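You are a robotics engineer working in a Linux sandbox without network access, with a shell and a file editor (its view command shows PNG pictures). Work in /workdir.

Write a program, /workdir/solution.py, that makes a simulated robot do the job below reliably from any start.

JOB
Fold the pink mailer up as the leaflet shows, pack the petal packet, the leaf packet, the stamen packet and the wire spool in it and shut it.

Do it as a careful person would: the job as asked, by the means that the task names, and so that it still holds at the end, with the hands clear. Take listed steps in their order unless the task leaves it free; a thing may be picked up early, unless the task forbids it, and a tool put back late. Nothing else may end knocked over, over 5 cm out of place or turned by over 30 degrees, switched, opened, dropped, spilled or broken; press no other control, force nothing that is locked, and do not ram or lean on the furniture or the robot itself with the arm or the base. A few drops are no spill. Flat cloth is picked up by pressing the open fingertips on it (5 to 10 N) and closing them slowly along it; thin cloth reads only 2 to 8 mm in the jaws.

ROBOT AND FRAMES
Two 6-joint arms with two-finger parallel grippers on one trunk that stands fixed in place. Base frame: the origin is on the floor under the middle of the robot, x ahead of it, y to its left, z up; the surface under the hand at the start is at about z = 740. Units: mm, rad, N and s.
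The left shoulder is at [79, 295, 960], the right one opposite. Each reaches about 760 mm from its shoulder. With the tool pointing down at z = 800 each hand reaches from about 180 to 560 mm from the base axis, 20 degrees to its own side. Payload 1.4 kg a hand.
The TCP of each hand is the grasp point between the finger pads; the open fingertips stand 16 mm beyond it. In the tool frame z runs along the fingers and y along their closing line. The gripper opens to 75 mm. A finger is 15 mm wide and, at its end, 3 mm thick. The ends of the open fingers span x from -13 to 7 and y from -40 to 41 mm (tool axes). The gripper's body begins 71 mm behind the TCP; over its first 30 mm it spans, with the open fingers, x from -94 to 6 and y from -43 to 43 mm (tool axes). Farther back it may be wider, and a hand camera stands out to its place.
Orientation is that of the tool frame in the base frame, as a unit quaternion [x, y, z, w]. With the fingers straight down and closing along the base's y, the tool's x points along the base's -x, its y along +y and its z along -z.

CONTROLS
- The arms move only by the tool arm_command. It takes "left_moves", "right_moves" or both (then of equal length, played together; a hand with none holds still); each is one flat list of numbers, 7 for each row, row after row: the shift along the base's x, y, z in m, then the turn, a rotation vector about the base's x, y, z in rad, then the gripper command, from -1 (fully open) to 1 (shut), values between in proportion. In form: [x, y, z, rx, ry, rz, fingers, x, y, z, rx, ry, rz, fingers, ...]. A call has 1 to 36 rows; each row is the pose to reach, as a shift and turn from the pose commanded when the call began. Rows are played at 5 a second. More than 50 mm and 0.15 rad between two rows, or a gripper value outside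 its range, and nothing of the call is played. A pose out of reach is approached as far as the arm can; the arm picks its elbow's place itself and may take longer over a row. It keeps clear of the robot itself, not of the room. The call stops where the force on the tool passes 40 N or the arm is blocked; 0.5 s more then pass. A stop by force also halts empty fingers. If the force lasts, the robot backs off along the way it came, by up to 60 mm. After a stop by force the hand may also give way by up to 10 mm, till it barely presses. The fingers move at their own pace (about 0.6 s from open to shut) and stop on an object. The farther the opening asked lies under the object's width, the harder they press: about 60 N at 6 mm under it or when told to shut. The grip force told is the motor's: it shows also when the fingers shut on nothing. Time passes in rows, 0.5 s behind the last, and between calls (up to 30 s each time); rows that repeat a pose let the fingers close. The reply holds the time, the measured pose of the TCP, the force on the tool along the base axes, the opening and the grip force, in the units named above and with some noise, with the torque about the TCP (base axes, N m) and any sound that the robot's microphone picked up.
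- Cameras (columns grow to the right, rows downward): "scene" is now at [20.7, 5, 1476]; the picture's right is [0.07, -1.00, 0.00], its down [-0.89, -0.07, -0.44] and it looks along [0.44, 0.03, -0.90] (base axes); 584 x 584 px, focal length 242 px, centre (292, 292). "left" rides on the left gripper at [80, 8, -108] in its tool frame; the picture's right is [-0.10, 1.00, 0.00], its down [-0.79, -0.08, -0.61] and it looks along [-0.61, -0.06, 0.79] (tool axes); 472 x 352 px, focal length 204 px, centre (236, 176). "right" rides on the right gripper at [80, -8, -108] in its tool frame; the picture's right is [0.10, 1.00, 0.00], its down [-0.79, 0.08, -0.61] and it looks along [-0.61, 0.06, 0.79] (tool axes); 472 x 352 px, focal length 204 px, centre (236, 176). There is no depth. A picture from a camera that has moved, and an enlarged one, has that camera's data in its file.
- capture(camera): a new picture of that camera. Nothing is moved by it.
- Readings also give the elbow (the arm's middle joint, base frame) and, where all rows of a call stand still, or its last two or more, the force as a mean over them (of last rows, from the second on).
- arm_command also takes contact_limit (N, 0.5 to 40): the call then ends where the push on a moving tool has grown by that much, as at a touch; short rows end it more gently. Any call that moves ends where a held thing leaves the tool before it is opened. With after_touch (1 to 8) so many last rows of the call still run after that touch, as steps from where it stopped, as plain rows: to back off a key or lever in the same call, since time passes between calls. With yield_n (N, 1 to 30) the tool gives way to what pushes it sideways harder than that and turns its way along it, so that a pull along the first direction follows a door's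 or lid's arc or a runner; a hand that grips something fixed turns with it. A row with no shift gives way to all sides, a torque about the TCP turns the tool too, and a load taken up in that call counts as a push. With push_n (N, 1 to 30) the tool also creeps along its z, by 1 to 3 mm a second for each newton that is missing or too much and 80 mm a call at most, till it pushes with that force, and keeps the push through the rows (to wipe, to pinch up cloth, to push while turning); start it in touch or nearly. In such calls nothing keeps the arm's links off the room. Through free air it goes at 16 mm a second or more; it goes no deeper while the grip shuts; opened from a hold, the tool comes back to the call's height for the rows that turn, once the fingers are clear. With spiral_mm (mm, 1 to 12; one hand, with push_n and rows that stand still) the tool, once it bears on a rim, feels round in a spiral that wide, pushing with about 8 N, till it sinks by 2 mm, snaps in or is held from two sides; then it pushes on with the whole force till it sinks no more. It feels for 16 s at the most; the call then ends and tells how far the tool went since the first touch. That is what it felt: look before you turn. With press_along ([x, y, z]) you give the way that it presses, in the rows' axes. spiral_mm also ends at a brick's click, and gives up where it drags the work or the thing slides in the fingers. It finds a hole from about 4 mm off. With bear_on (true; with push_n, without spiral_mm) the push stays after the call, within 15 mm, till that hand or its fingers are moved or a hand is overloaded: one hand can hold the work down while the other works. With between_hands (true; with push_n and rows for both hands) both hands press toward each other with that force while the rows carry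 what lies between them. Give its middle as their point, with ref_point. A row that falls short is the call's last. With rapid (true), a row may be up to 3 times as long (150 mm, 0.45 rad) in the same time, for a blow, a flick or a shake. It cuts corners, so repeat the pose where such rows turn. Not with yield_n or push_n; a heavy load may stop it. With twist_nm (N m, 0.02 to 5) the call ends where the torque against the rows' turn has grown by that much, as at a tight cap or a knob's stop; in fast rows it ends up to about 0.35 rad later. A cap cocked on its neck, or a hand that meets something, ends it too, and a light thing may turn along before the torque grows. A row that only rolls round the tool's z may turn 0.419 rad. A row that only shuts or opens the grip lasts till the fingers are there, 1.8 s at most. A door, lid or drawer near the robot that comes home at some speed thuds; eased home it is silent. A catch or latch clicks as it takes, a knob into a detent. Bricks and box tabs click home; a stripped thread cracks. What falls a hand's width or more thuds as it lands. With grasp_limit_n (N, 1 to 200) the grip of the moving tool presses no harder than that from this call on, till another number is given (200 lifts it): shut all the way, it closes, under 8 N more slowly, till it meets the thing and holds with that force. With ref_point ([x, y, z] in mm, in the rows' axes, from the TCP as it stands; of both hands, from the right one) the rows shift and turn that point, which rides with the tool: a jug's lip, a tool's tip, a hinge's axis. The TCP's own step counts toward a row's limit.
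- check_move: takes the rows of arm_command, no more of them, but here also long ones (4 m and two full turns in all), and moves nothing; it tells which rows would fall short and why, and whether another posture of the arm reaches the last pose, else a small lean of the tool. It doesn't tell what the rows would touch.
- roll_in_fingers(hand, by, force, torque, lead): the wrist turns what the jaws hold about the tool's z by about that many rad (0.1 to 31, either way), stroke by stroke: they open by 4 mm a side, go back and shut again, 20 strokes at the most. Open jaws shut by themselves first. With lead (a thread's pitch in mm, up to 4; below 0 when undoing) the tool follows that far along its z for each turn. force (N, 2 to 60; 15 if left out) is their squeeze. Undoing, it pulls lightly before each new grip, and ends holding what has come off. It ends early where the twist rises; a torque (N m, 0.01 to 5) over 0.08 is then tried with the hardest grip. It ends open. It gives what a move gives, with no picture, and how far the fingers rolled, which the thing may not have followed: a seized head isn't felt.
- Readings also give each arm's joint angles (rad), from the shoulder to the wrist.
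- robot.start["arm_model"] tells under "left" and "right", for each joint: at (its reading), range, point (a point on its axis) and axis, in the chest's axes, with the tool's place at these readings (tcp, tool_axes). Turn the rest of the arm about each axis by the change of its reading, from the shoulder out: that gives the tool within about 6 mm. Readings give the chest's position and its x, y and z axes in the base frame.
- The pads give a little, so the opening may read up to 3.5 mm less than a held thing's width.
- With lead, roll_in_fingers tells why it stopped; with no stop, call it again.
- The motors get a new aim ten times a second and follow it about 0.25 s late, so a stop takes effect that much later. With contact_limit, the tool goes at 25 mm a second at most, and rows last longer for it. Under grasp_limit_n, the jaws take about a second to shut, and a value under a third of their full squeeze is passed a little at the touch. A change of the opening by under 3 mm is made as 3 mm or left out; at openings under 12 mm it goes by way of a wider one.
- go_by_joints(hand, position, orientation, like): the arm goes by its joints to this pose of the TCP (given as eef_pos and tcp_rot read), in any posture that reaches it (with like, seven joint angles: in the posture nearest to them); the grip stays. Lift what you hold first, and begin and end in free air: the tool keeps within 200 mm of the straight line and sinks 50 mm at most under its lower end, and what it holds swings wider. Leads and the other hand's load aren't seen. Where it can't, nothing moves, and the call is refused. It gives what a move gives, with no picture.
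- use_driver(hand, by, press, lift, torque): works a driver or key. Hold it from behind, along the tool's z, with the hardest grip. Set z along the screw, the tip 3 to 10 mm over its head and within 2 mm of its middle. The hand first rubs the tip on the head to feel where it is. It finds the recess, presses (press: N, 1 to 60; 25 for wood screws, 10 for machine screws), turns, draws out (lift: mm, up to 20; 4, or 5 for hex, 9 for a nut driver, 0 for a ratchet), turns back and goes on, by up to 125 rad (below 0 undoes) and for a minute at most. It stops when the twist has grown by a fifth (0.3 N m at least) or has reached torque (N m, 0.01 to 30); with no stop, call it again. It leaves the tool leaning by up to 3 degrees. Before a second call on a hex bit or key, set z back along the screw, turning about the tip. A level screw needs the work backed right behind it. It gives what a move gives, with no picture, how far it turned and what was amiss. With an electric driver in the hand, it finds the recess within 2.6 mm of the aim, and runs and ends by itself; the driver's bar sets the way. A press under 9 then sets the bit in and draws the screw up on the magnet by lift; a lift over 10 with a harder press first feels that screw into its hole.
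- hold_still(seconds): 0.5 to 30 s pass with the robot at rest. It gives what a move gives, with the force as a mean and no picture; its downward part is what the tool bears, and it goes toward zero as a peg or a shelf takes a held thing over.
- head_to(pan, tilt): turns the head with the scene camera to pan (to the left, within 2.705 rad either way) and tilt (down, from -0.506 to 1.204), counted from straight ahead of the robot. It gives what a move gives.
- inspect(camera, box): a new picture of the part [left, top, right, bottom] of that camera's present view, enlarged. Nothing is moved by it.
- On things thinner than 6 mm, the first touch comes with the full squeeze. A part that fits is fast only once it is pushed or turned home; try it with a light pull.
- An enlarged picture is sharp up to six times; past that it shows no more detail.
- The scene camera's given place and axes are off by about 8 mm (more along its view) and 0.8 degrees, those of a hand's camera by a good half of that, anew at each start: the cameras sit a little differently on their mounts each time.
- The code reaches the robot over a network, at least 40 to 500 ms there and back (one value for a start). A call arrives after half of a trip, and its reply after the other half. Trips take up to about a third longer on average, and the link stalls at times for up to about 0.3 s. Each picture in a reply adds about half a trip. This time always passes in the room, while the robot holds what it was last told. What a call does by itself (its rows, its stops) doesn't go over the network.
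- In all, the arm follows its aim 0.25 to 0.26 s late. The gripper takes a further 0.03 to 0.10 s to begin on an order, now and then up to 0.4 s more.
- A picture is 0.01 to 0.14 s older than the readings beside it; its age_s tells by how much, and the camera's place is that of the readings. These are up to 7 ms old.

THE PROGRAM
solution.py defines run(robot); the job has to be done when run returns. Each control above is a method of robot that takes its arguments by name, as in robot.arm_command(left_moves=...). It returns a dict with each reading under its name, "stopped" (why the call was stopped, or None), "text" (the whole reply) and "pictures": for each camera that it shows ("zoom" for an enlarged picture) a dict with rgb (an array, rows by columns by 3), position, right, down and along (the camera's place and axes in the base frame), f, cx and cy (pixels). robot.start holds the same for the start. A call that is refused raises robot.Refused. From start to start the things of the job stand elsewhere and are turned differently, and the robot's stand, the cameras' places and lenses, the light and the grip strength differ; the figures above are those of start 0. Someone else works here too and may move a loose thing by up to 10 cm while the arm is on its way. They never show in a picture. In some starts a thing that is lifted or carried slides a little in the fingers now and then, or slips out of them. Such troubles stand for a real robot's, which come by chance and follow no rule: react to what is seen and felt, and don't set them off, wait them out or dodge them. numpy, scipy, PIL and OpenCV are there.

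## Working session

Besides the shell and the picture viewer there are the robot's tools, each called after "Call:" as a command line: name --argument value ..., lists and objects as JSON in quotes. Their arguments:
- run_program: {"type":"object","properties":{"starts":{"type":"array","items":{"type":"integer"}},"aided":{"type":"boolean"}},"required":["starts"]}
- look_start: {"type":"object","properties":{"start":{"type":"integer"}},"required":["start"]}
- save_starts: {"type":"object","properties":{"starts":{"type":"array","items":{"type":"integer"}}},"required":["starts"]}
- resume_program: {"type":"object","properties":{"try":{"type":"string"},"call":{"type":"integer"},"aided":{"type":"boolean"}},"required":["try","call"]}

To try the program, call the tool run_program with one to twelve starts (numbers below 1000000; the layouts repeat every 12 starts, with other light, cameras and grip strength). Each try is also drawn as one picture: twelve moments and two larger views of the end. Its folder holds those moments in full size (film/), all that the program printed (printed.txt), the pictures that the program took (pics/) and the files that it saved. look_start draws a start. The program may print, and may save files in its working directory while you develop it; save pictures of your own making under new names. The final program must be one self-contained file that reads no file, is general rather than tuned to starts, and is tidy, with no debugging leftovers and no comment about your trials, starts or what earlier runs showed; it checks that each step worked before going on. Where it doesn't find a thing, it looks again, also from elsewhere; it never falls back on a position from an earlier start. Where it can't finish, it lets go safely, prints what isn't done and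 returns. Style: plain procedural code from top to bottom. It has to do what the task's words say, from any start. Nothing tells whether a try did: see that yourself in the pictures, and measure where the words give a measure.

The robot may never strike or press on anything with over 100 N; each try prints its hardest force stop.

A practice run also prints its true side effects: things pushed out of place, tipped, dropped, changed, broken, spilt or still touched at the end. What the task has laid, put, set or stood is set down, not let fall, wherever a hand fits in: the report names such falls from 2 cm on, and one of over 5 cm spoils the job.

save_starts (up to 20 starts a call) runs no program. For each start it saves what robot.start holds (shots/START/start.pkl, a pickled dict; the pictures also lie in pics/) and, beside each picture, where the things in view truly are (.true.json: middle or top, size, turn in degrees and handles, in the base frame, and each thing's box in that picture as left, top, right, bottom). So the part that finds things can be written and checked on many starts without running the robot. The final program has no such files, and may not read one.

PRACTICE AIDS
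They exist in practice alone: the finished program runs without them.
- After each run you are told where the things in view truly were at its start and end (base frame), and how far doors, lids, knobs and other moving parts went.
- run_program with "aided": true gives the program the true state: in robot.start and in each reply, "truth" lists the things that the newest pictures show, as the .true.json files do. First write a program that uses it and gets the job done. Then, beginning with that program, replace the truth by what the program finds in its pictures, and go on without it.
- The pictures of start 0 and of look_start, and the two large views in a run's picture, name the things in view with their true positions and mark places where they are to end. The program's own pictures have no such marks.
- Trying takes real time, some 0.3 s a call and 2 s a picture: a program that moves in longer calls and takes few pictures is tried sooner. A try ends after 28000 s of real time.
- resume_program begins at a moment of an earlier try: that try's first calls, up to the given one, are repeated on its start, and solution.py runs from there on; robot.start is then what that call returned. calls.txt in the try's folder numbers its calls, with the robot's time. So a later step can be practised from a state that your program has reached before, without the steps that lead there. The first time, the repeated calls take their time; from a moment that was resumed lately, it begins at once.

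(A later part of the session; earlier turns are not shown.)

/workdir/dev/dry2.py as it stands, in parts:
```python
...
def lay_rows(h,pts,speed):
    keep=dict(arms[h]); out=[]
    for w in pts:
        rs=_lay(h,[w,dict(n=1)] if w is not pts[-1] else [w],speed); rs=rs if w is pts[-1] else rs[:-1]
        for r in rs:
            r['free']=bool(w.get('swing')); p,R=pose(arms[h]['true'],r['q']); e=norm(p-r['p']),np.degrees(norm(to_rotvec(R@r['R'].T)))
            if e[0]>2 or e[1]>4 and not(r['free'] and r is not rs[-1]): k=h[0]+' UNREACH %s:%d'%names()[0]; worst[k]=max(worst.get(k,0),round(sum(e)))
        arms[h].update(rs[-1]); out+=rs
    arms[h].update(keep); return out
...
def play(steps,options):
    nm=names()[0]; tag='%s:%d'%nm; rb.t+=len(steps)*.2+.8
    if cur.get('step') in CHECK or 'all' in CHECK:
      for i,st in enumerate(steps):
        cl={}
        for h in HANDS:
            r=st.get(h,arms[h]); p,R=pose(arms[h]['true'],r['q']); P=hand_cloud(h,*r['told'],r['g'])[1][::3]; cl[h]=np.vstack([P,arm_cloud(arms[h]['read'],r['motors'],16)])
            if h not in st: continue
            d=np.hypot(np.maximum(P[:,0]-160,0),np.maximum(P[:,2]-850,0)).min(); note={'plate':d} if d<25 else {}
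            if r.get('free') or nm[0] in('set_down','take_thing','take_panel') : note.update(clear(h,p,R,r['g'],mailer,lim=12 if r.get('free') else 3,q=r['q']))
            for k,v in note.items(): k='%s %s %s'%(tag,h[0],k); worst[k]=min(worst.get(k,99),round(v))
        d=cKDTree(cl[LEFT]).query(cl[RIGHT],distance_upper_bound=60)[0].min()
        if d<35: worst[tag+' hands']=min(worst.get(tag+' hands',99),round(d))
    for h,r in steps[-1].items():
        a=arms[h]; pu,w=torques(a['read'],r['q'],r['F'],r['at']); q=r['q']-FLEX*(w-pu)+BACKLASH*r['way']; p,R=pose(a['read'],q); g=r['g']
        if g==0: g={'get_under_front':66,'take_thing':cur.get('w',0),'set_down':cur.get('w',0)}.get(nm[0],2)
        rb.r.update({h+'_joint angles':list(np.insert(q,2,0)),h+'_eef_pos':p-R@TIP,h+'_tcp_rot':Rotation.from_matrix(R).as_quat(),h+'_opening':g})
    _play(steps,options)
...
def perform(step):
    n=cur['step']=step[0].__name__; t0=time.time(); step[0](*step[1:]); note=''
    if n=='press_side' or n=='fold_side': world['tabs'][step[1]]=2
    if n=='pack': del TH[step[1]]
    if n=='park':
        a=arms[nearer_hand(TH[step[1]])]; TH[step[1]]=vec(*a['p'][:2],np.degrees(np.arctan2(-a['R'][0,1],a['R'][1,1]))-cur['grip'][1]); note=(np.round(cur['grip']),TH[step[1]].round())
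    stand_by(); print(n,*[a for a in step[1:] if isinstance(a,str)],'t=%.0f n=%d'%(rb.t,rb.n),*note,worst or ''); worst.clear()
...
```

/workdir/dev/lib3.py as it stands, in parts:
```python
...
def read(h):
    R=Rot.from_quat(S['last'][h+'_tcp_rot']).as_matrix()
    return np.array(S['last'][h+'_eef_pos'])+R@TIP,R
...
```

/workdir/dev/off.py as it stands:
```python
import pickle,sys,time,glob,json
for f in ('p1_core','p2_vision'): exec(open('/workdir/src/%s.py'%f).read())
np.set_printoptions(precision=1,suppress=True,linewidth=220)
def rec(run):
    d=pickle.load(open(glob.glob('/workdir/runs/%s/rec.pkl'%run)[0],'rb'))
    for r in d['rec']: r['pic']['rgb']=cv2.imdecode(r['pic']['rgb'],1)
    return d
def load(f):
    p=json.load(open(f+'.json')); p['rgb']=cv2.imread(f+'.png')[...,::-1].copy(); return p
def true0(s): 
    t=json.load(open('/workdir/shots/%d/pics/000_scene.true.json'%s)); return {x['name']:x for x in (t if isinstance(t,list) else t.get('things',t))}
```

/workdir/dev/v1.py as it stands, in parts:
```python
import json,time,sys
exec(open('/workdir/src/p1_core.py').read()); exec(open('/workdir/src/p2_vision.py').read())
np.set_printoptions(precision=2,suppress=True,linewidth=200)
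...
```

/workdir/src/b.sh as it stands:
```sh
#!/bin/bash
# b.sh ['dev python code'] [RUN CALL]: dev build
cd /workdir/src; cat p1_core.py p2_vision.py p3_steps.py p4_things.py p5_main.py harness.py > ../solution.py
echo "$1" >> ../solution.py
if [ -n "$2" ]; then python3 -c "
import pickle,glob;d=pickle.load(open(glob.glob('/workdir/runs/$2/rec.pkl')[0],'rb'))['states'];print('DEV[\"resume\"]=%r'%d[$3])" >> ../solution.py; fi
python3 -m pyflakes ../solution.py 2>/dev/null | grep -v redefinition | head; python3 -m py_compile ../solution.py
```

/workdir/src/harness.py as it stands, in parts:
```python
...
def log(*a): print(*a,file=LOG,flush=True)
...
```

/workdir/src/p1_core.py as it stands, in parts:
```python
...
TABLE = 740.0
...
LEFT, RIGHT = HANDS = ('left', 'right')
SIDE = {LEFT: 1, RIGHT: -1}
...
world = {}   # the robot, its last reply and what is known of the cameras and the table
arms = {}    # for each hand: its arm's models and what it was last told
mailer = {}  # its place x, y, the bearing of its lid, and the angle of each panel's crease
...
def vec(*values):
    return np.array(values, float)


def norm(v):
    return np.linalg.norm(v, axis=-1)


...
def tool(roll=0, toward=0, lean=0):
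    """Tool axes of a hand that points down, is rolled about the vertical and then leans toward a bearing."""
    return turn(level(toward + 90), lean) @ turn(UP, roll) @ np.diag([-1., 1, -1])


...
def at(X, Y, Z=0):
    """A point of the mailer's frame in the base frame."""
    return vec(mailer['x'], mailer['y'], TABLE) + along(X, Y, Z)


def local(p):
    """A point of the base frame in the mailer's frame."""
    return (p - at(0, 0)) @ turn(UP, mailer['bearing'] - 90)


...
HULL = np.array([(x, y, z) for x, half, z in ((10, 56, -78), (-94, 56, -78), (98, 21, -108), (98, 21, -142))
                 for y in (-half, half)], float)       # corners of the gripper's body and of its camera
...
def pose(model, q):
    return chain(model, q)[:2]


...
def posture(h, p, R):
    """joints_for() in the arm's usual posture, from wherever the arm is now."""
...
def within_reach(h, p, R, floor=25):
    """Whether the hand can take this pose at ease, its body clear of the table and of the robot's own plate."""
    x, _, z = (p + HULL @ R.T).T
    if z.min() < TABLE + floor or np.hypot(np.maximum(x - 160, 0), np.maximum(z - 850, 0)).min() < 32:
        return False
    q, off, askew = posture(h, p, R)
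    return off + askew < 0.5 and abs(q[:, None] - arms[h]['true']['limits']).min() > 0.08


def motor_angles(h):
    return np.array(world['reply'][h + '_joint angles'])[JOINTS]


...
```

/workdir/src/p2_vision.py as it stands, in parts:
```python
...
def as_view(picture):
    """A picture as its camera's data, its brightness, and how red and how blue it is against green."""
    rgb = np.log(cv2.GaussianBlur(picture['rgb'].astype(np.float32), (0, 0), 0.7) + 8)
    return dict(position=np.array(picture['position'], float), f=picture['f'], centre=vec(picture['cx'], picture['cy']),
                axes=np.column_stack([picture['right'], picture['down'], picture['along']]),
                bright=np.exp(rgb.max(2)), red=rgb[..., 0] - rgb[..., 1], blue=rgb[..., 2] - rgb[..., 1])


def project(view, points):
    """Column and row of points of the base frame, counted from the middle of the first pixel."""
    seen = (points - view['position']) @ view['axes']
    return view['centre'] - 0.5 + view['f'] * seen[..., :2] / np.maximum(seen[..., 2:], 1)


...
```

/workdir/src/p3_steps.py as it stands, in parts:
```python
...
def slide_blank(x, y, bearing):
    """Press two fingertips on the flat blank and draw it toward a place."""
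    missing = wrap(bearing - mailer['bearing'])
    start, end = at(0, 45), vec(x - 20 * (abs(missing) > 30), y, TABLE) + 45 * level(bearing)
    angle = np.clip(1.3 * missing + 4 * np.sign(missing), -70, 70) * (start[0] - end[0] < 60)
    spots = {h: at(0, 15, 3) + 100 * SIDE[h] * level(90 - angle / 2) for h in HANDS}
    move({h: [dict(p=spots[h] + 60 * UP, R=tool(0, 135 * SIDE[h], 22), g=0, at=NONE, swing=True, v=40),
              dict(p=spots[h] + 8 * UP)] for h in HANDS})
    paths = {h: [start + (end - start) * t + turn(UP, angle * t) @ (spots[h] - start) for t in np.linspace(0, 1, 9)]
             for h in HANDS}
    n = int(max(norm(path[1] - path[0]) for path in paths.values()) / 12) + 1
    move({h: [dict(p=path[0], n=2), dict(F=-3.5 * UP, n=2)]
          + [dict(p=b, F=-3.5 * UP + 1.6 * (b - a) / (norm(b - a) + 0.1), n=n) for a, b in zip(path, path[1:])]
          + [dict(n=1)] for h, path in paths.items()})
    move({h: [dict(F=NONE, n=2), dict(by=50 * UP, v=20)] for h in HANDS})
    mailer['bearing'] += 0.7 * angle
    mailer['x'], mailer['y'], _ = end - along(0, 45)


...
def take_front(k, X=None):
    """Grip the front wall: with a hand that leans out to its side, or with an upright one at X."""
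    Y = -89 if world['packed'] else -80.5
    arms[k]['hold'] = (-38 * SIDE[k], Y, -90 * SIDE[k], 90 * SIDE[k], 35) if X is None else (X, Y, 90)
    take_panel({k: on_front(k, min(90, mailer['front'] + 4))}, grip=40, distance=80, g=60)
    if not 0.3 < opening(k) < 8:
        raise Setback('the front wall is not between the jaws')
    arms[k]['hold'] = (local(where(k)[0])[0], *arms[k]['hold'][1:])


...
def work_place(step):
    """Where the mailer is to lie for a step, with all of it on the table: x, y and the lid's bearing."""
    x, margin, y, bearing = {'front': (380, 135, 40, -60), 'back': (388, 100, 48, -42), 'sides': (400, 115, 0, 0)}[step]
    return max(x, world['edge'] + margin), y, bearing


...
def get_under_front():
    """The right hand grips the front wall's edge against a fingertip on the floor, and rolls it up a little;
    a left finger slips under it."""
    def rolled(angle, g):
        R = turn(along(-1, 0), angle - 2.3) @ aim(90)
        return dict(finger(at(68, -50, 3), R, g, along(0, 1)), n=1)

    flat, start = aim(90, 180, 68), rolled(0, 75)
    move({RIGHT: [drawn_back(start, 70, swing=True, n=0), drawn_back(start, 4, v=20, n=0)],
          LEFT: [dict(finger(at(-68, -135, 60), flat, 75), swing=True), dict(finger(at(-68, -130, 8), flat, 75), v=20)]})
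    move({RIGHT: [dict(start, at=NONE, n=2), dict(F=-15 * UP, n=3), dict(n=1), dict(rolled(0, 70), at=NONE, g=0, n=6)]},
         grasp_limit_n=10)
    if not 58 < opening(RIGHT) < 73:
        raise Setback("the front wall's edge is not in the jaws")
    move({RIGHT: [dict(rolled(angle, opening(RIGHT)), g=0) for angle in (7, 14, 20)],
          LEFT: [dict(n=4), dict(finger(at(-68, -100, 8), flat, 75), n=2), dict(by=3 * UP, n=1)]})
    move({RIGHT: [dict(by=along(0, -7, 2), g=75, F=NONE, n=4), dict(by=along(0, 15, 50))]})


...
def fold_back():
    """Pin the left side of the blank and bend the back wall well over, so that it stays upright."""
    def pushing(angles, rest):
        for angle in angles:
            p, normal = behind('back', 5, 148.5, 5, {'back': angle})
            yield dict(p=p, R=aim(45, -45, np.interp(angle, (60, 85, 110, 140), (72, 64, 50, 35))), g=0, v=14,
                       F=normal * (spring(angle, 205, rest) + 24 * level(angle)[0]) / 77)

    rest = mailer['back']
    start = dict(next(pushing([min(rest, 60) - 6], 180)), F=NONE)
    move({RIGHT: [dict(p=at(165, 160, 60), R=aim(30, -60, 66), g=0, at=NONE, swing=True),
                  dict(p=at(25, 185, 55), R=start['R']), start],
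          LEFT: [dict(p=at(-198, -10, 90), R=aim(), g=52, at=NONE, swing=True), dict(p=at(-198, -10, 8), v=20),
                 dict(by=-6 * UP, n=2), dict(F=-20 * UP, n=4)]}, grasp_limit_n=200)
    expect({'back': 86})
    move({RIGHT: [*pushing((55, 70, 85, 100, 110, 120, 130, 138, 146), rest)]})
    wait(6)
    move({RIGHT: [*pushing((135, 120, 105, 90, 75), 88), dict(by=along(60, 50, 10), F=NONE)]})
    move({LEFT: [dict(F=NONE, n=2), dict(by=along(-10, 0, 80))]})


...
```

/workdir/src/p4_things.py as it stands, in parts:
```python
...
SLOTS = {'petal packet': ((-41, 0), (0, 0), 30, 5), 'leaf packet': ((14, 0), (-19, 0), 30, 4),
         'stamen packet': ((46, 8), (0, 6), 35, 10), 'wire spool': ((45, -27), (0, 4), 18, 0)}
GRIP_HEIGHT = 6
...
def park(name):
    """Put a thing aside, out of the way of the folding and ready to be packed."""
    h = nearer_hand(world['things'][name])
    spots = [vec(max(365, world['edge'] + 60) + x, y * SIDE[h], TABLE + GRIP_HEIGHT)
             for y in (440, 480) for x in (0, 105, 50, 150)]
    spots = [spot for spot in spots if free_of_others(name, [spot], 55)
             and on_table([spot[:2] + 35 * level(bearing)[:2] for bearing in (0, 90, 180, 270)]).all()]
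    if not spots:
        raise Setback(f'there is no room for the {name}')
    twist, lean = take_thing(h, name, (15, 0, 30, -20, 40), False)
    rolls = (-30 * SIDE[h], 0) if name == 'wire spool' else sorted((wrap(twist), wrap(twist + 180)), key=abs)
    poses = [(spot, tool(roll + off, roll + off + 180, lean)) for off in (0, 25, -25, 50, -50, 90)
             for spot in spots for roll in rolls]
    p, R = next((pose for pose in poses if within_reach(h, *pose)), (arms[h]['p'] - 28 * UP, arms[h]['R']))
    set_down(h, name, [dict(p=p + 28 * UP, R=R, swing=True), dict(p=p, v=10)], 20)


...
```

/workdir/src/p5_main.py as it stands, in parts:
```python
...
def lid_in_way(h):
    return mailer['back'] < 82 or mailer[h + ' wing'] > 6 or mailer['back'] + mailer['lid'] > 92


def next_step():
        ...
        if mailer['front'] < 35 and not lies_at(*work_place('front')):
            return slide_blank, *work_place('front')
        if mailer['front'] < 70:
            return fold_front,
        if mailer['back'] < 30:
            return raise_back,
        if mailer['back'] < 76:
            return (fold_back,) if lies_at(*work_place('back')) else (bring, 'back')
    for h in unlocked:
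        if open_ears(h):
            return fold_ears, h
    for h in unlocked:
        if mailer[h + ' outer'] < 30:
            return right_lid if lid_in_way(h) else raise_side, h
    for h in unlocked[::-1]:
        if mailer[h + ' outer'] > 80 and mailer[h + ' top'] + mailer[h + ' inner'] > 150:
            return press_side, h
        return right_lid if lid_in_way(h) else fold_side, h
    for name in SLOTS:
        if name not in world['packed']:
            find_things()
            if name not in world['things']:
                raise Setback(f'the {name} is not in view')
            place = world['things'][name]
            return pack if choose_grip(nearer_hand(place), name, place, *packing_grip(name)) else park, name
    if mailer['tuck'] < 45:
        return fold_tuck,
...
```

```bash
cd /workdir; python3 - <<'E'
s=open('/workdir/src/p3_steps.py').read()
s=s.replace("R=tool(0, 135 * SIDE[h], 22), g=0","R=tool(-75 * SIDE[h], 135 * SIDE[h], 22), g=0")
s=s.replace("""    Y = -89 if world['packed'] else -80.5
    arms[k]['hold'] = (-38 * SIDE[k], Y, -90 * SIDE[k], 90 * SIDE[k], 35) if X is None else (X, Y, 90)
""","""    Y, lean = -89 if world['packed'] else -80.5, 15 if 20 < mailer[k + ' outer'] < 80 else 35
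    arms[k]['hold'] = (-38 * SIDE[k], Y, -90 * SIDE[k], 90 * SIDE[k], lean) if X is None else (X, Y, 90)
""")
open('/workdir/src/p3_steps.py','w').write(s)
s=open('/workdir/src/p4_things.py').read()
s=s.replace("((46, 8), (0, 6), 35, 10)","((43, 6), (0, 5), 30, 13)")
open('/workdir/src/p4_things.py','w').write(s)
s=open('/workdir/dev/dry2.py').read()
s=s.replace("if r.get('free') or nm[0] in('set_down','take_thing','take_panel')","if r.get('free') or nm[0] in('set_down','take_thing') or nm==('take_panel',2)")
s=s.replace("        if d<35: worst[tag+' hands']=min(worst.get(tag+' hands',99),round(d))","""        if d<35:
            j=cKDTree(cl[LEFT]).query(cl[RIGHT])[0].argmin(); worst[tag+' hands']=min(worst.get(tag+' hands',(99,)),(round(d),*[int(x) for x in local(cl[RIGHT][j])]))""")
s=s.replace("    if n=='pack':","    if n=='fold_back': mailer['left wing']=12\n    if n=='pack':")
open('/workdir/dev/dry2.py','w').write(s)
E
python3 dev/dry2.py 8 all | cut -c1-420; for s in 1 2 3 4 5 6 7 9 10 11; do echo == $s; python3 dev/dry2.py $s slide_blank park | grep "{\|Setback\|Not done\|park.* [1-9][0-9]*\] \[" | cut -c1-300; done
```

```text
calibrate t=5 n=2 
park petal packet t=26 n=10 [46  0 15] [365. 440.   0.] 
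park leaf packet t=49 n=18 [ 36   0 -20] [470. 440. -50.] 
slide_blank t=66 n=23 
fold_front t=110 n=35 {'get_under_front:8 r front/tip': 12, 'get_under_front:10 hands': (7, -63, -117, 98), 'get_under_front:14 hands': (22, -55, -131, 128), 'get_under_front:16 hands': (30, -32, -113, 132), 'pin_floor:2 r front/tip': 4}
raise_back t=156 n=48 
fold_back t=184 n=54 
fold_ears right t=238 n=67 {'l UNREACH take_panel:2': 6, 'fold_ear:15 hands': (26, 5, -21, 110)}
fold_ears left t=289 n=80 {'fold_ear:15 hands': (26, 20, -20, 107)}
right_lid right t=329 n=94 
raise_side right t=367 n=106 
right_lid left t=406 n=120 
raise_side left t=443 n=132 {'raise_side:18 hands': (16, -44, -21, 188), 'raise_side:20 hands': (31, -39, -15, 173)}
fold_side left t=499 n=149 {'fold_side:15 hands': (2, -40, -25, 181), 'fold_side:17 hands': (2, -19, -11, 219), 'fold_side:18 hands': (2, -35, -19, 167), 'fold_side:20 hands': (2, -35, -19, 167), 'fold_side:20 l plate': 20, 'fold_side:21 hands': (2, -26, -16, 205), 'fold_side:22 hands': (7, -42, -22, 218)}
fold_side right t=556 n=166 {'fold_side:20 r plate': 20}
pack petal packet t=582 n=175 {'set_down:5 l left top/fing': 3, 'set_down:5 l left inner/fing': 2}
pack leaf packet t=610 n=184 {'take_thing:15 l table/tip': 3}
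pack stamen packet t=636 n=193 
Setback: the wire spool could not be gripped
Setback: the wire spool could not be gripped
Setback: the wire spool could not be gripped
Setback: the wire spool could not be gripped
Not done
== 1
park stamen packet t=27 n=10 [30  0 15] [ 365. -440.    0.] 
park leaf packet t=45 n=18 [ 36 180  15] [ 365.  440. -180.] 
park petal packet t=66 n=26 [46  0 15] [470. 440.  -0.] 
slide_blank t=102 n=39 {'slide_blank:14 hands': (34, 19, 1, 135)}
fold_ears right t=274 n=83 {'l UNREACH take_panel:2': 6}
== 2
park petal packet t=51 n=18 [46  0 15] [470. 440.  -0.] 
slide_blank t=68 n=23 {'slide_blank:6 hands': (30, -10, 67, 102), 'slide_blank:11 hands': (30, -10, 67, 94), 'slide_blank:14 hands': (26, 96, 113, 133)}
slide_blank t=85 n=28 {'slide_blank:6 hands': (26, -26, 26, 125), 'slide_blank:11 hands': (29, -24, 30, 113), 'slide_blank:14 hands': (23, 32, 24, 144)}
slide_blank t=101 n=33 {'slide_blank:6 hands': (20, -10, 32, 184), 'slide_blank:11 hands': (30, -4, 44, 113), 'slide_blank:14 hands': (26, 20, 27, 144)}
slide_blank t=117 n=38 {'slide_blank:14 hands': (33, 13, 30, 135)}
fold_ears right t=288 n=82 {'l UNREACH take_panel:2': 6}
== 3
park petal packet t=23 n=10 [46  0 15] [365. 440.   0.] 
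park leaf packet t=46 n=18 [36  0 15] [470. 440.  -0.] 
park stamen packet t=88 n=34 [30  0 30] [ 470. -440.    0.] {'take_thing:15 r table/tip': 3, 'take_thing:16 r table/tip': 3}
slide_blank t=105 n=39 {'slide_blank:6 hands': (21, -17, 25, 184), 'slide_blank:11 hands': (30, -18, 38, 113), 'slide_blank:14 hands': (27, -3, 3, 145)}
slide_blank t=122 n=44 {'slide_blank:6 hands': (23, 0, 36, 182), 'slide_blank:11 hands': (33, 10, 45, 111), 'slide_blank:14 hands': (28, 20, 31, 143)}
slide_blank t=137 n=49 {'slide_blank:6 hands': (33, 58, 2, 102), 'slide_blank:11 hands': (33, 58, 2, 94), 'slide_blank:14 hands': (31, 22, 20, 134)}
fold_ears right t=308 n=93 {'l UNREACH take_panel:2': 6}
== 4
park stamen packet t=25 n=10 [30  0 15] [ 515. -440.    0.] 
park petal packet t=44 n=18 [46  0 15] [365. 440.   0.] 
park leaf packet t=65 n=26 [36  0 15] [470. 440.   0.] 
slide_blank t=82 n=31 {'slide_blank:6 hands': (31, 13, -36, 102), 'slide_blank:11 hands': (31, 13, -36, 94), 'slide_blank:14 hands': (25, -77, -125, 131)}
slide_blank t=99 n=36 {'slide_blank:6 hands': (19, -1, 17, 183), 'slide_blank:11 hands': (31, 0, 13, 102), 'slide_blank:14 hands': (28, -3, 34, 155)}
slide_blank t=114 n=41 {'slide_blank:14 hands': (33, 12, 17, 139)}
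fold_ears right t=286 n=85 {'l UNREACH take_panel:2': 6}
== 5
park petal packet t=22 n=10 [ 46 180  15] [ 365.  440. -180.] 
park stamen packet t=41 n=18 [30  0 15] [ 365. -440.    0.] 
park leaf packet t=61 n=26 [36  0 15] [470. 440.  -0.] 
slide_blank t=101 n=39 {'slide_blank:6 hands': (28, -1, 14, 121), 'slide_blank:11 hands': (30, -1, 13, 102), 'slide_blank:14 hands': (24, 21, -26, 154)}
slide_blank t=118 n=44 {'slide_blank:6 hands': (25, 3, 9, 170), 'slide_blank:14 hands': (33, 2, 23, 148)}
slide_blank t=133 n=49 {'slide_blank:14 hands': (29, 25, 15, 134)}
fold_ears right t=304 n=93 {'l UNREACH take_panel:2': 6}
== 6
park leaf packet t=67 n=26 [36  0 15] [370. 440.  -0.] 
park petal packet t=90 n=34 [46  0 15] [475. 440.   0.] 
slide_blank t=105 n=39 {'slide_blank:6 hands': (30, 31, -28, 103), 'slide_blank:11 hands': (30, 31, -28, 95), 'slide_blank:14 hands': (26, -15, -103, 134)}
slide_blank t=122 n=44 {'slide_blank:6 hands': (33, 7, 6, 121), 'slide_blank:11 hands': (34, 8, 6, 102), 'slide_blank:14 hands': (34, 0, 25, 153)}
slide_blank t=137 n=49 {'slide_blank:6 hands': (34, 48, 4, 103), 'slide_blank:11 hands': (34, 48, 4, 95), 'slide_blank:14 hands': (32, 25, 16, 137)}
fold_back t=256 n=80 {'l UNREACH fold_back:10': 21}
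fold_ears right t=309 n=93 {'l UNREACH take_panel:2': 7}
== 7
park wire spool t=26 n=10 [ 40. -68.  30.] [ 365. -440.   98.] {'take_thing:15 r table/tip': 3}
park stamen packet t=49 n=18 [30  0 15] [ 470. -440.   -0.] 
park leaf packet t=70 n=26 [36  0 15] [365. 440.   0.] 
park petal packet t=91 n=34 [ 46 180  15] [ 470.  440. -180.] 
slide_blank t=108 n=39 {'slide_blank:14 hands': (34, -34, -84, 143)}
fold_ears right t=280 n=83 {'l UNREACH take_panel:2': 7}
== 9
park petal packet t=61 n=26 [46  0 15] [365. 440.   0.] 
park leaf packet t=83 n=34 [36  0 15] [470. 440.   0.] 
slide_blank t=98 n=39 {'slide_blank:14 hands': (32, 1, -32, 138)}
fold_ears right t=270 n=83 {'l UNREACH take_panel:2': 6}
== 10
park leaf packet t=25 n=10 [ 36 180  15] [ 365.  440. -180.] 
park petal packet t=44 n=18 [46  0 15] [470. 440.   0.] 
park stamen packet t=65 n=26 [ 30 180  15] [ 365. -440. -180.] 
slide_blank t=103 n=39 {'slide_blank:6 hands': (28, 0, 12, 121), 'slide_blank:11 hands': (30, 0, 12, 103), 'slide_blank:14 hands': (25, 84, 47, 155)}
slide_blank t=118 n=44 {'slide_blank:14 hands': (31, 22, 14, 135)}
fold_ears right t=289 n=88 {'l UNREACH take_panel:2': 6}
== 11
park stamen packet t=25 n=10 [ 30 180  15] [ 470. -440. -180.] 
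park leaf packet t=65 n=26 [36  0 15] [365. 440.   0.] 
park petal packet t=86 n=34 [46  0 15] [470. 440.  -0.] 
slide_blank t=102 n=39 {'slide_blank:14 hands': (32, 8, -37, 141)}
fold_ears right t=273 n=83 {'l UNREACH take_panel:2': 6}
```

```bash
cd /workdir; python3 - <<'E'
exec(open('/workdir/dev/off.py').read())
ims=[]
for s in (8,3):
    f=sorted(glob.glob('/workdir/runs/041_start%d/film/*'%s)); print(f[-3:])
    p=load('/workdir/shots/%d/pics/000_scene'%s); v=as_view(p); im=p['rgb'][...,::-1].copy()
    for y in range(-600,601,100):
        for x in (150,50,-50): cv2.circle(im,tuple(np.int32(project(v,vec(x,y,893)))),2,(0,255,0),-1)
    ims.append(im)
ims.append(cv2.resize(cv2.imread(f[2]),(780,584)))
cv2.imwrite('/workdir/v.png',np.hstack(ims))
E
```

```text
['/workdir/runs/041_start8/film/09_74s.png', '/workdir/runs/041_start8/film/10_82s.png', '/workdir/runs/041_start8/film/11_84s.png']
['/workdir/runs/041_start3/film/09_88s.png', '/workdir/runs/041_start3/film/10_104s.png', '/workdir/runs/041_start3/film/11_107s.png']
```

View /workdir/v.png

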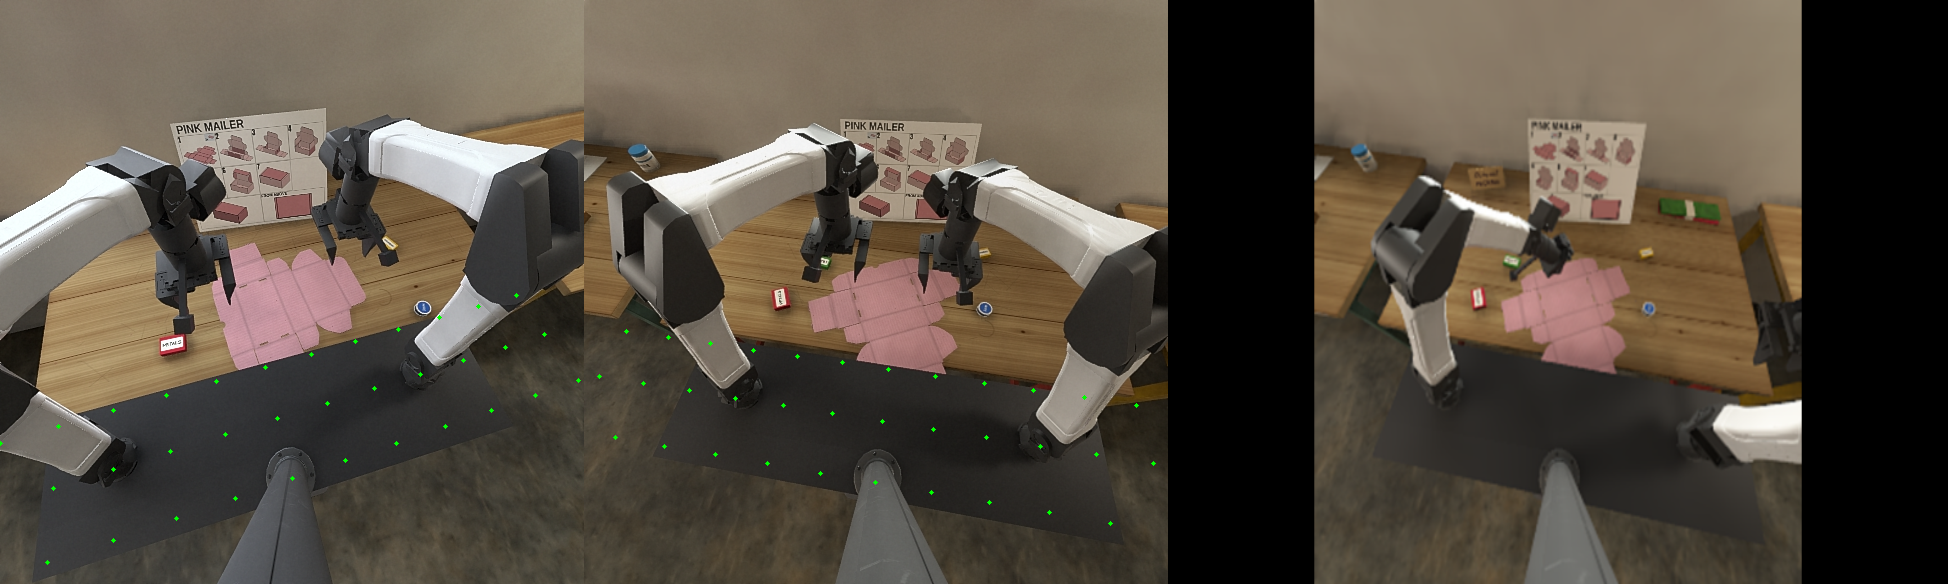

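```bash
cd /workdir; python3 - <<'E'
s=open('/workdir/src/p1_core.py').read()
a=s.index("    x, _, z = (p + HULL @ R.T).T"); b=s.index("def motor_angles")
s=s[:a]+'''    if (p + HULL @ R.T)[:, 2].min() < TABLE + floor:
        return False
    q, off, askew = posture(h, p, R)
    p, R = pose(arms[h]['read'], q)
    from_plate = norm(np.maximum(abs(p + HULL @ R.T) - (160, 450, 850), 0)).min()
    return off + askew < 0.5 and from_plate > 26 and abs(q[:, None] - arms[h]['true']['limits']).min() > 0.08


'''+s[b:]
open('/workdir/src/p1_core.py','w').write(s)
s=open('/workdir/src/p3_steps.py').read()
s=s.replace("R=tool(-75 * SIDE[h], 135","R=tool(-65 * SIDE[h], 135").replace("at(0, 15, 3) + 100 * SIDE[h]","at(0, 15, 3) + 112 * SIDE[h]")
s=s.replace("Y, lean = -89 if world['packed'] else -80.5, 15 if 20 < mailer[k + ' outer'] < 80 else 35","Y = -89 if world['packed'] else -80.5").replace("90 * SIDE[k], lean)","90 * SIDE[k], 35)")
s=s.replace("at(68, -50, 3)","at(80, -50, 3)").replace("at(-68, -135, 60)","at(-80, -135, 60)").replace("at(-68, -130, 8)","at(-80, -130, 8)").replace("at(-68, -100, 8)","at(-80, -100, 8)")
open('/workdir/src/p3_steps.py','w').write(s)
s=open('/workdir/src/p5_main.py').read()
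a=s.index("    for h in unlocked:\n        if mailer[h + ' outer'] < 30"); b=s.index("    for name in SLOTS:")
s=s[:a]+'''    for h in unlocked:
        if mailer[h + ' outer'] > 80 and mailer[h + ' top'] + mailer[h + ' inner'] > 150:
            return press_side, h
        return right_lid if lid_in_way(h) else raise_side if mailer[h + ' outer'] < 30 else fold_side, h
'''+s[b:]
open('/workdir/src/p5_main.py','w').write(s)
s=open('/workdir/src/p4_things.py').read()
s=s.replace("(15, 0, 30, -20, 40)","(15, 0, 30, -24, 40)")
open('/workdir/src/p4_things.py','w').write(s)
s=open('/workdir/dev/dry2.py').read()
s=s.replace("worst[k]=max(worst.get(k,0),round(sum(e)))","worst[k]=max(worst.get(k,(0,)),(round(sum(e)),round(e[0]),pts.index(w) if 0 else [x is w for x in pts].index(True)))")
s=s.replace("d=np.hypot(np.maximum(P[:,0]-160,0),np.maximum(P[:,2]-850,0)).min()","d=norm(np.maximum(abs(P)-(160,450,850),0)).min()")
open('/workdir/dev/dry2.py','w').write(s)
E
python3 dev/dry2.py 8 all | cut -c1-320;  python3 dev/dry2.py 6 all | grep "{" | cut -c1-320
```

```text
calibrate t=5 n=2 
park petal packet t=26 n=10 [46  0 15] [365. 440.   0.] 
park leaf packet t=49 n=18 [ 36   0 -24] [470. 440. -50.] 
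slide_blank t=66 n=23 
fold_front t=110 n=35 {'get_under_front:8 r front/tip': 12, 'get_under_front:8 r plate': 23, 'get_under_front:10 r plate': 16, 'get_under_front:10 hands': (30, -52, -119, 107), 'get_under_front:14 r plate': 24, 'pin_floor:2 r front/tip': 4}
raise_back t=156 n=48 
fold_back t=184 n=54 
fold_ears right t=238 n=67 {'l UNREACH take_panel:2': (6, 0, 0), 'fold_ear:15 hands': (26, 5, -21, 110)}
fold_ears left t=289 n=80 {'fold_ear:15 hands': (26, 20, -20, 107)}
right_lid right t=329 n=94 
raise_side right t=367 n=106 
fold_side right t=423 n=123 {'fold_side:20 r plate': 20}
right_lid left t=463 n=137 
raise_side left t=500 n=149 
fold_side left t=557 n=166 {'fold_side:20 l plate': 20}
pack petal packet t=583 n=175 {'set_down:5 l left top/fing': 3, 'set_down:5 l left inner/fing': 2}
pack leaf packet t=611 n=184 {'take_thing:15 l table/tip': 3}
pack stamen packet t=637 n=193 
park wire spool t=655 n=201 [  40. -158.  -24.] [ 365. -440.  188.] 
pack wire spool t=680 n=209 
fold_tuck t=726 n=223 
fold_wings t=771 n=234 
shut_lid t=806 n=242 
The mailer is folded, packed and shut.
fold_front t=182 n=61 {'get_under_front:8 r front/tip': 12, 'get_under_front:10 hands': (27, -59, -103, 104), 'get_under_front:14 hands': (34, -54, -111, 118), 'pin_floor:2 r front/tip': 4}
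fold_back t=256 n=80 {'l UNREACH fold_back:10': (21, 13, 0)}
fold_ears right t=309 n=93 {'l UNREACH take_panel:2': (7, 0, 0), 'fold_ear:15 hands': (26, 6, -21, 110)}
fold_ears left t=361 n=106 {'fold_ear:15 hands': (25, 19, -21, 105)}
pack petal packet t=654 n=201 {'set_down:5 l left top/fing': 3, 'set_down:5 l left inner/fing': 2}
```

```bash
cd /workdir; sed -i "s/'front': (380, 135, 40, -60), 'back': (388, 100, 48, -42)/'front': (390, 135, 40, -60), 'back': (388, 85, 48, -42)/; s/dict(p=at(-198, -10, 90), R=aim()/dict(p=at(-198, -10, 55), R=aim()/" src/p3_steps.py; python3 dev/dry2.py 6 fold_back | grep "{" | cut -c1-320; src/b.sh
```

```text
fold_ears right t=309 n=93 {'l UNREACH take_panel:2': (7, 0, 0)}
```

```bash
cd /workdir; src/b.sh "DEV['stop']=lambda s: world['reply']['time_s']>1100"; cat > dev/l.sh <<'E'
#!/bin/bash
# l.sh RUN_start [grep -v pattern]: steps and looks only;  full log with -f
d=/workdir/runs/$1
if [ "$2" = "-f" ]; then awk -v a="$3" -v b="$4" '{ if (match($0,/#[0-9]+/)) n=substr($0,RSTART+1,RLENGTH-1)+0; if (n>=a && n<=b) print }' $d/log.txt
else grep -v '^  #' $d/log.txt | cut -c1-${2:-260}; fi
E
chmod +x dev/l.sh
```

```text
(no output)
```

Call:
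run_program --starts '[0,3,6,8]' --aided true

```text
start 0: the program ran to its end; ended at 988 s after 358 calls; force stops 0; side effects: none; picture: runs/042_start0/film.png
truly, at the start (base frame, mm): pink mailer middle [365.0, 81.0, 741.0], turned -89.0 degrees; petal packet middle [385.0, 404.0, 749.0], turned -99.0 degrees; pink mailer inside top [369.0, 81.0, 743.0], turned -89.0 degrees; leaf packet middle [489.0, 312.0, 748.0], turned 140.0 degrees; stamen packet middle [276.0, -341.0, 748.0], turned 123.0 degrees; wire spool middle [445.0, -329.0, 748.0], turned -89.0 degrees; pink mailer left outer wall middle [362.0, 211.0, 741.0], turned to -0.0 degrees (shut 90.0, open 0.0); pink mailer left wall top middle [361.0, 246.0, 741.0], turned to 0.0 degrees (shut 90.0, open 0.0); pink mailer left front ear middle [276.0, 199.0, 741.0], turned to -0.0 degrees (shut 90.0, open 0.0); pink mailer left inner wall middle [361.0, 280.0, 741.0], turned to 0.0 degrees (shut 90.0, open 0.0); pink mailer left back ear middle [449.0, 203.0, 741.0], turned to 0.0 degrees (shut 90.0, open 0.0); pink mailer right front ear middle [282.0, -41.0, 741.0], turned to -0.0 degrees (shut 90.0, open 0.0); pink mailer front wall middle [278.0, 79.0, 741.0], turned to 0.0 degrees (shut 90.0, open 0.0); pink mailer right wall top middle [369.0, -84.0, 741.0], turned to 0.0 degrees (shut 90.0, open 0.0); pink mailer right outer wall middle [368.0, -49.0, 741.0], turned to -0.0 degrees (shut 90.0, open 0.0); pink mailer right inner wall middle [370.0, -118.0, 741.0], turned to 0.0 degrees (shut 90.0, open 0.0)
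truly, at the end (base frame, mm): pink mailer middle [394.0, 3.0, 741.0], turned -90.0 degrees; petal packet middle [354.0, 444.0, 749.0], turned 179.0 degrees; pink mailer inside top [398.0, 3.0, 743.0], turned -90.0 degrees; leaf packet middle [457.0, 450.0, 748.0], turned -179.0 degrees; stamen packet middle [349.0, -435.0, 748.0], turned -179.0 degrees; wire spool middle [454.0, -440.0, 748.0], turned -60.0 degrees; pink mailer left inner wall middle [393.0, 202.0, 743.0], turned to 0.2 degrees (shut 90.0, open 0.0); pink mailer right inner wall middle [394.0, -143.0, 788.0], turned to 65.3 degrees (shut 90.0, open 0.0); pink mailer right wall top middle [394.0, -158.0, 759.0], turned to 43.5 degrees (shut 90.0, open 0.0); pink mailer left wall top middle [393.0, 168.0, 742.0], turned to 0.1 degrees (shut 90.0, open 0.0); pink mailer right front ear middle [357.0, -96.0, 775.0], turned to 80.7 degrees (shut 90.0, open 0.0); pink mailer right outer wall middle [394.0, -126.0, 749.0], turned to 13.5 degrees (shut 90.0, open 0.0); pink mailer left front ear middle [357.0, 100.0, 775.0], turned to 85.8 degrees (shut 90.0, open 0.0); pink mailer left outer wall middle [393.0, 133.0, 742.0], turned to 0.8 degrees (shut 90.0, open 0.0)
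truly, parts that move: pink mailer left outer wall turns from 90 (shut) to 0 (open) degrees: -0 at the start, -0.2 to 6.9 on the way, 0.8 at the end; pink mailer left wall top turns from 90 (shut) to 0 (open) degrees: 0 at the start, -0.4 to 0.2 on the way, 0.1 at the end; pink mailer left front ear turns from 90 (shut) to 0 (open) degrees: -0 at the start, -6 to 149.9 on the way, 85.8 at the end; pink mailer left inner wall turns from 90 (shut) to 0 (open) degrees: 0 at the start, 0 to 0.4 on the way, 0.2 at the end; pink mailer left back ear turns from 90 (shut) to 0 (open) degrees: 0 at the start, -8.5 to 147.4 on the way, 84.9 at the end; pink mailer right front ear turns from 90 (shut) to 0 (open) degrees: -0 at the start, -6 to 151.3 on the way, 80.7 at the end; pink mailer front wall turns from 90 (shut) to 0 (open) degrees: 0 at the start, 0 to 137.8 on the way, 81.2 at the end; pink mailer right wall top turns from 90 (shut) to 0 (open) degrees: 0 at the start, -0.2 to 84.9 on the way, 43.5 at the end
Setback: a move fell short
Setback: a move fell short
Not done

start 3: the program ran to its end; ended at 1058 s after 383 calls; force stops 1, the hardest at 40 N; side effects: none; picture: runs/042_start3/film.png
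truly, at the start (base frame, mm): pink mailer middle [392.0, 37.0, 741.0], turned 115.0 degrees; petal packet middle [334.0, 346.0, 749.0], turned 26.0 degrees; pink mailer inside top [388.0, 35.0, 743.0], turned 115.0 degrees; leaf packet middle [482.0, 262.0, 748.0], turned 82.0 degrees; stamen packet middle [596.0, -251.0, 748.0], turned -68.0 degrees; wire spool middle [393.0, -253.0, 748.0], turned 167.0 degrees; pink mailer left back ear middle [365.0, -108.0, 741.0], turned to 0.0 degrees (shut 90.0, open 0.0); pink mailer left lid wing middle [281.0, -137.0, 741.0], turned to 0.0 degrees (shut 90.0, open 0.0); pink mailer back wall middle [312.0, 0.0, 741.0], turned to -0.0 degrees (shut 90.0, open 0.0); pink mailer lid middle [234.0, -37.0, 741.0], turned to -0.0 degrees (shut 90.0, open 0.0); pink mailer left outer wall middle [447.0, -81.0, 741.0], turned to -0.0 degrees (shut 90.0, open 0.0); pink mailer right outer wall middle [337.0, 155.0, 741.0], turned to -0.0 degrees (shut 90.0, open 0.0); pink mailer right wall top middle [322.0, 186.0, 741.0], turned to 0.0 degrees (shut 90.0, open 0.0); pink mailer right back ear middle [263.0, 109.0, 741.0], turned to 0.0 degrees (shut 90.0, open 0.0); pink mailer left wall top middle [462.0, -112.0, 741.0], turned to 0.0 degrees (shut 90.0, open 0.0); pink mailer right inner wall middle [307.0, 217.0, 741.0], turned to 0.0 degrees (shut 90.0, open 0.0)
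truly, at the end (base frame, mm): pink mailer middle [396.0, 10.0, 741.0], turned -89.0 degrees; petal packet middle [358.0, 451.0, 749.0], turned 1.0 degrees; pink mailer inside top [400.0, 10.0, 743.0], turned -89.0 degrees; leaf packet middle [464.0, 455.0, 748.0], turned 1.0 degrees; stamen packet middle [364.0, -433.0, 748.0], turned 180.0 degrees; wire spool middle [478.0, -430.0, 748.0], turned -163.0 degrees; pink mailer left inner wall middle [394.0, 209.0, 742.0], turned to -0.0 degrees (shut 90.0, open 0.0); pink mailer right inner wall middle [398.0, -144.0, 792.0], turned to 62.7 degrees (shut 90.0, open 0.0); pink mailer right wall top middle [398.0, -151.0, 761.0], turned to 30.0 degrees (shut 90.0, open 0.0); pink mailer left wall top middle [394.0, 175.0, 742.0], turned to 0.1 degrees (shut 90.0, open 0.0); pink mailer right outer wall middle [397.0, -119.0, 750.0], turned to 15.3 degrees (shut 90.0, open 0.0); pink mailer right front ear middle [359.0, -88.0, 776.0], turned to 83.1 degrees (shut 90.0, open 0.0); pink mailer left front ear middle [357.0, 106.0, 776.0], turned to 87.3 degrees (shut 90.0, open 0.0); pink mailer left outer wall middle [394.0, 140.0, 742.0], turned to 0.5 degrees (shut 90.0, open 0.0)
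truly, parts that move: pink mailer left back ear turns from 90 (shut) to 0 (open) degrees: 0 at the start, -8.6 to 144.2 on the way, 82.6 at the end; pink mailer left lid wing turns from 90 (shut) to 0 (open) degrees: 0 at the start, 0 to 0.2 on the way, 0.1 at the end; pink mailer back wall turns from 90 (shut) to 0 (open) degrees: -0 at the start, -0.1 to 140.3 on the way, 78.2 at the end; pink mailer lid turns from 90 (shut) to 0 (open) degrees: -0 at the start, -2.3 to 9.5 on the way, -1.2 at the end; pink mailer left outer wall turns from 90 (shut) to 0 (open) degrees: -0 at the start, -0.2 to 7.1 on the way, 0.5 at the end; pink mailer right outer wall turns from 90 (shut) to 0 (open) degrees: -0 at the start, -0 to 89.7 on the way, 15.3 at the end; pink mailer right wall top turns from 90 (shut) to 0 (open) degrees: 0 at the start, 0 to 65.5 on the way, 30 at the end; pink mailer right back ear turns from 90 (shut) to 0 (open) degrees: 0 at the start, -0.9 to 141.1 on the way, 80.4 at the end
Setback: stopped in row 5 (right hand): the force on the tool passed its limit at 40 N (the readings are from after the stop); the commanded pose is now the measured one
Not done

start 6: the program ran to its end; ended at 1063 s after 386 calls; force stops 0; side effects: none; picture: runs/042_start6/film.png
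truly, at the start (base frame, mm): pink mailer middle [472.0, -49.0, 741.0], turned -109.0 degrees; petal packet middle [362.0, 204.0, 749.0], turned 80.0 degrees; pink mailer inside top [476.0, -50.0, 743.0], turned -109.0 degrees; leaf packet middle [599.0, 268.0, 748.0], turned -51.0 degrees; stamen packet middle [490.0, -348.0, 748.0], turned 105.0 degrees; wire spool middle [378.0, -328.0, 748.0], turned -147.0 degrees; pink mailer right front ear middle [351.0, -134.0, 741.0], turned to -0.0 degrees (shut 90.0, open 0.0); pink mailer right outer wall middle [429.0, -172.0, 741.0], turned to -0.0 degrees (shut 90.0, open 0.0); pink mailer right wall top middle [418.0, -205.0, 741.0], turned to 0.0 degrees (shut 90.0, open 0.0); pink mailer right inner wall middle [406.0, -237.0, 741.0], turned to 0.0 degrees (shut 90.0, open 0.0); pink mailer left front ear middle [430.0, 93.0, 741.0], turned to -0.0 degrees (shut 90.0, open 0.0); pink mailer front wall middle [389.0, -20.0, 741.0], turned to 0.0 degrees (shut 90.0, open 0.0); pink mailer right back ear middle [514.0, -191.0, 741.0], turned to 0.0 degrees (shut 90.0, open 0.0); pink mailer left outer wall middle [515.0, 74.0, 741.0], turned to -0.0 degrees (shut 90.0, open 0.0); pink mailer back wall middle [555.0, -78.0, 741.0], turned to -0.0 degrees (shut 90.0, open 0.0); pink mailer left wall top middle [527.0, 106.0, 741.0], turned to 0.0 degrees (shut 90.0, open 0.0)
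truly, at the end (base frame, mm): pink mailer middle [431.0, 12.0, 741.0], turned -90.0 degrees; petal packet middle [476.0, 454.0, 749.0], turned 0.0 degrees; pink mailer inside top [435.0, 12.0, 743.0], turned -90.0 degrees; leaf packet middle [372.0, 454.0, 748.0], turned 1.0 degrees; stamen packet middle [372.0, -433.0, 748.0], turned 1.0 degrees; wire spool middle [486.0, -431.0, 748.0], turned -118.0 degrees; pink mailer left inner wall middle [430.0, 211.0, 743.0], turned to 0.3 degrees (shut 90.0, open 0.0); pink mailer right inner wall middle [432.0, -133.0, 795.0], turned to 69.2 degrees (shut 90.0, open 0.0); pink mailer right wall top middle [432.0, -147.0, 766.0], turned to 33.0 degrees (shut 90.0, open 0.0); pink mailer left wall top middle [430.0, 177.0, 742.0], turned to -0.1 degrees (shut 90.0, open 0.0); pink mailer left front ear middle [393.0, 108.0, 776.0], turned to 87.5 degrees (shut 90.0, open 0.0)
truly, parts that move: pink mailer right front ear turns from 90 (shut) to 0 (open) degrees: -0 at the start, -2 to 152 on the way, 88.4 at the end; pink mailer right outer wall turns from 90 (shut) to 0 (open) degrees: -0 at the start, -0.1 to 90.4 on the way, 20.3 at the end; pink mailer right wall top turns from 90 (shut) to 0 (open) degrees: 0 at the start, 0 to 67.9 on the way, 33 at the end; pink mailer right inner wall turns from 90 (shut) to 0 (open) degrees: 0 at the start, 0 to 120.1 on the way, 69.2 at the end; pink mailer left front ear turns from 90 (shut) to 0 (open) degrees: -0 at the start, -2 to 151.1 on the way, 87.5 at the end; pink mailer front wall turns from 90 (shut) to 0 (open) degrees: 0 at the start, 0 to 135.5 on the way, 79.8 at the end; pink mailer right back ear turns from 90 (shut) to 0 (open) degrees: 0 at the start, -1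 to 141.3 on the way, 80.7 at the end; pink mailer left outer wall turns from 90 (shut) to 0 (open) degrees: -0 at the start, -0.2 to 6.7 on the way, 0.8 at the end
Not done

start 8: the program ran to its end; ended at 718 s after 278 calls; force stops 0; side effects: none; picture: runs/042_start8/film.png
truly, at the start (base frame, mm): pink mailer middle [336.0, -20.0, 741.0], turned -173.0 degrees; petal packet middle [299.0, 227.0, 749.0], turned -92.0 degrees; pink mailer inside top [337.0, -24.0, 743.0], turned -173.0 degrees; leaf packet middle [505.0, 178.0, 748.0], turned -134.0 degrees; stamen packet middle [447.0, -442.0, 748.0], turned -155.0 degrees; wire spool middle [223.0, -444.0, 748.0], turned 158.0 degrees; pink mailer lid middle [357.0, -193.0, 741.0], turned to -0.0 degrees (shut 90.0, open 0.0); pink mailer tuck flap middle [367.0, -275.0, 741.0], turned to -0.0 degrees (shut 90.0, open 0.0); pink mailer right lid wing middle [248.0, -207.0, 741.0], turned to 0.0 degrees (shut 90.0, open 0.0); pink mailer back wall middle [347.0, -108.0, 741.0], turned to -0.0 degrees (shut 90.0, open 0.0); pink mailer right back ear middle [227.0, -121.0, 741.0], turned to 0.0 degrees (shut 90.0, open 0.0); pink mailer right front ear middle [207.0, 52.0, 741.0], turned to -0.0 degrees (shut 90.0, open 0.0); pink mailer front wall middle [326.0, 67.0, 741.0], turned to 0.0 degrees (shut 90.0, open 0.0); pink mailer left lid wing middle [467.0, -180.0, 741.0], turned to 0.0 degrees (shut 90.0, open 0.0); pink mailer right outer wall middle [207.0, -36.0, 741.0], turned to -0.0 degrees (shut 90.0, open 0.0); pink mailer right wall top middle [172.0, -40.0, 741.0], turned to -0.0 degrees (shut 90.0, open 0.0)
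truly, at the end (base frame, mm): pink mailer middle [405.0, 4.0, 741.0], turned -90.0 degrees; petal packet middle [356.0, 447.0, 749.0], turned -179.0 degrees; pink mailer inside top [409.0, 4.0, 743.0], turned -90.0 degrees; leaf packet middle [464.0, 454.0, 748.0], turned -179.0 degrees; stamen packet middle [447.0, -442.0, 748.0], turned -155.0 degrees; wire spool middle [223.0, -444.0, 748.0], turned 158.0 degrees; pink mailer right inner wall middle [406.0, -165.0, 813.0], turned to 1.2 degrees (shut 90.0, open 0.0); pink mailer left inner wall middle [403.0, 203.0, 742.0], turned to 0.3 degrees (shut 90.0, open 0.0); pink mailer right wall top middle [406.0, -141.0, 788.0], turned to 1.2 degrees (shut 90.0, open 0.0); pink mailer left wall top middle [403.0, 169.0, 742.0], turned to -0.3 degrees (shut 90.0, open 0.0); pink mailer right outer wall middle [406.0, -117.0, 764.0], turned to 44.7 degrees (shut 90.0, open 0.0); pink mailer right front ear middle [369.0, -91.0, 775.0], turned to 89.2 degrees (shut 90.0, open 0.0); pink mailer left front ear middle [367.0, 99.0, 775.0], turned to 90.0 degrees (shut 90.0, open 0.0); pink mailer left outer wall middle [404.0, 134.0, 742.0], turned to 0.4 degrees (shut 90.0, open 0.0)
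truly, parts that move: pink mailer lid turns from 90 (shut) to 0 (open) degrees: -0 at the start, -3 to 9.3 on the way, -1.4 at the end; pink mailer tuck flap turns from 90 (shut) to 0 (open) degrees: -0 at the start, -2.6 to 0.2 on the way, -0.4 at the end; pink mailer right lid wing turns from 90 (shut) to 0 (open) degrees: 0 at the start, -25.6 to 18 on the way, -11.7 at the end; pink mailer back wall turns from 90 (shut) to 0 (open) degrees: -0 at the start, -0 to 140.7 on the way, 78.1 at the end; pink mailer right back ear turns from 90 (shut) to 0 (open) degrees: 0 at the start, -0.9 to 140.6 on the way, 80.3 at the end; pink mailer right front ear turns from 90 (shut) to 0 (open) degrees: -0 at the start, -5 to 154.7 on the way, 89.2 at the end; pink mailer front wall turns from 90 (shut) to 0 (open) degrees: 0 at the start, 0 to 137.3 on the way, 80.8 at the end; pink mailer left lid wing turns from 90 (shut) to 0 (open) degrees: 0 at the start, 0 to 0.6 on the way, 0.5 at the end
Setback: the front wall is not between the jaws
Setback: the front wall is not between the jaws
Not done
```

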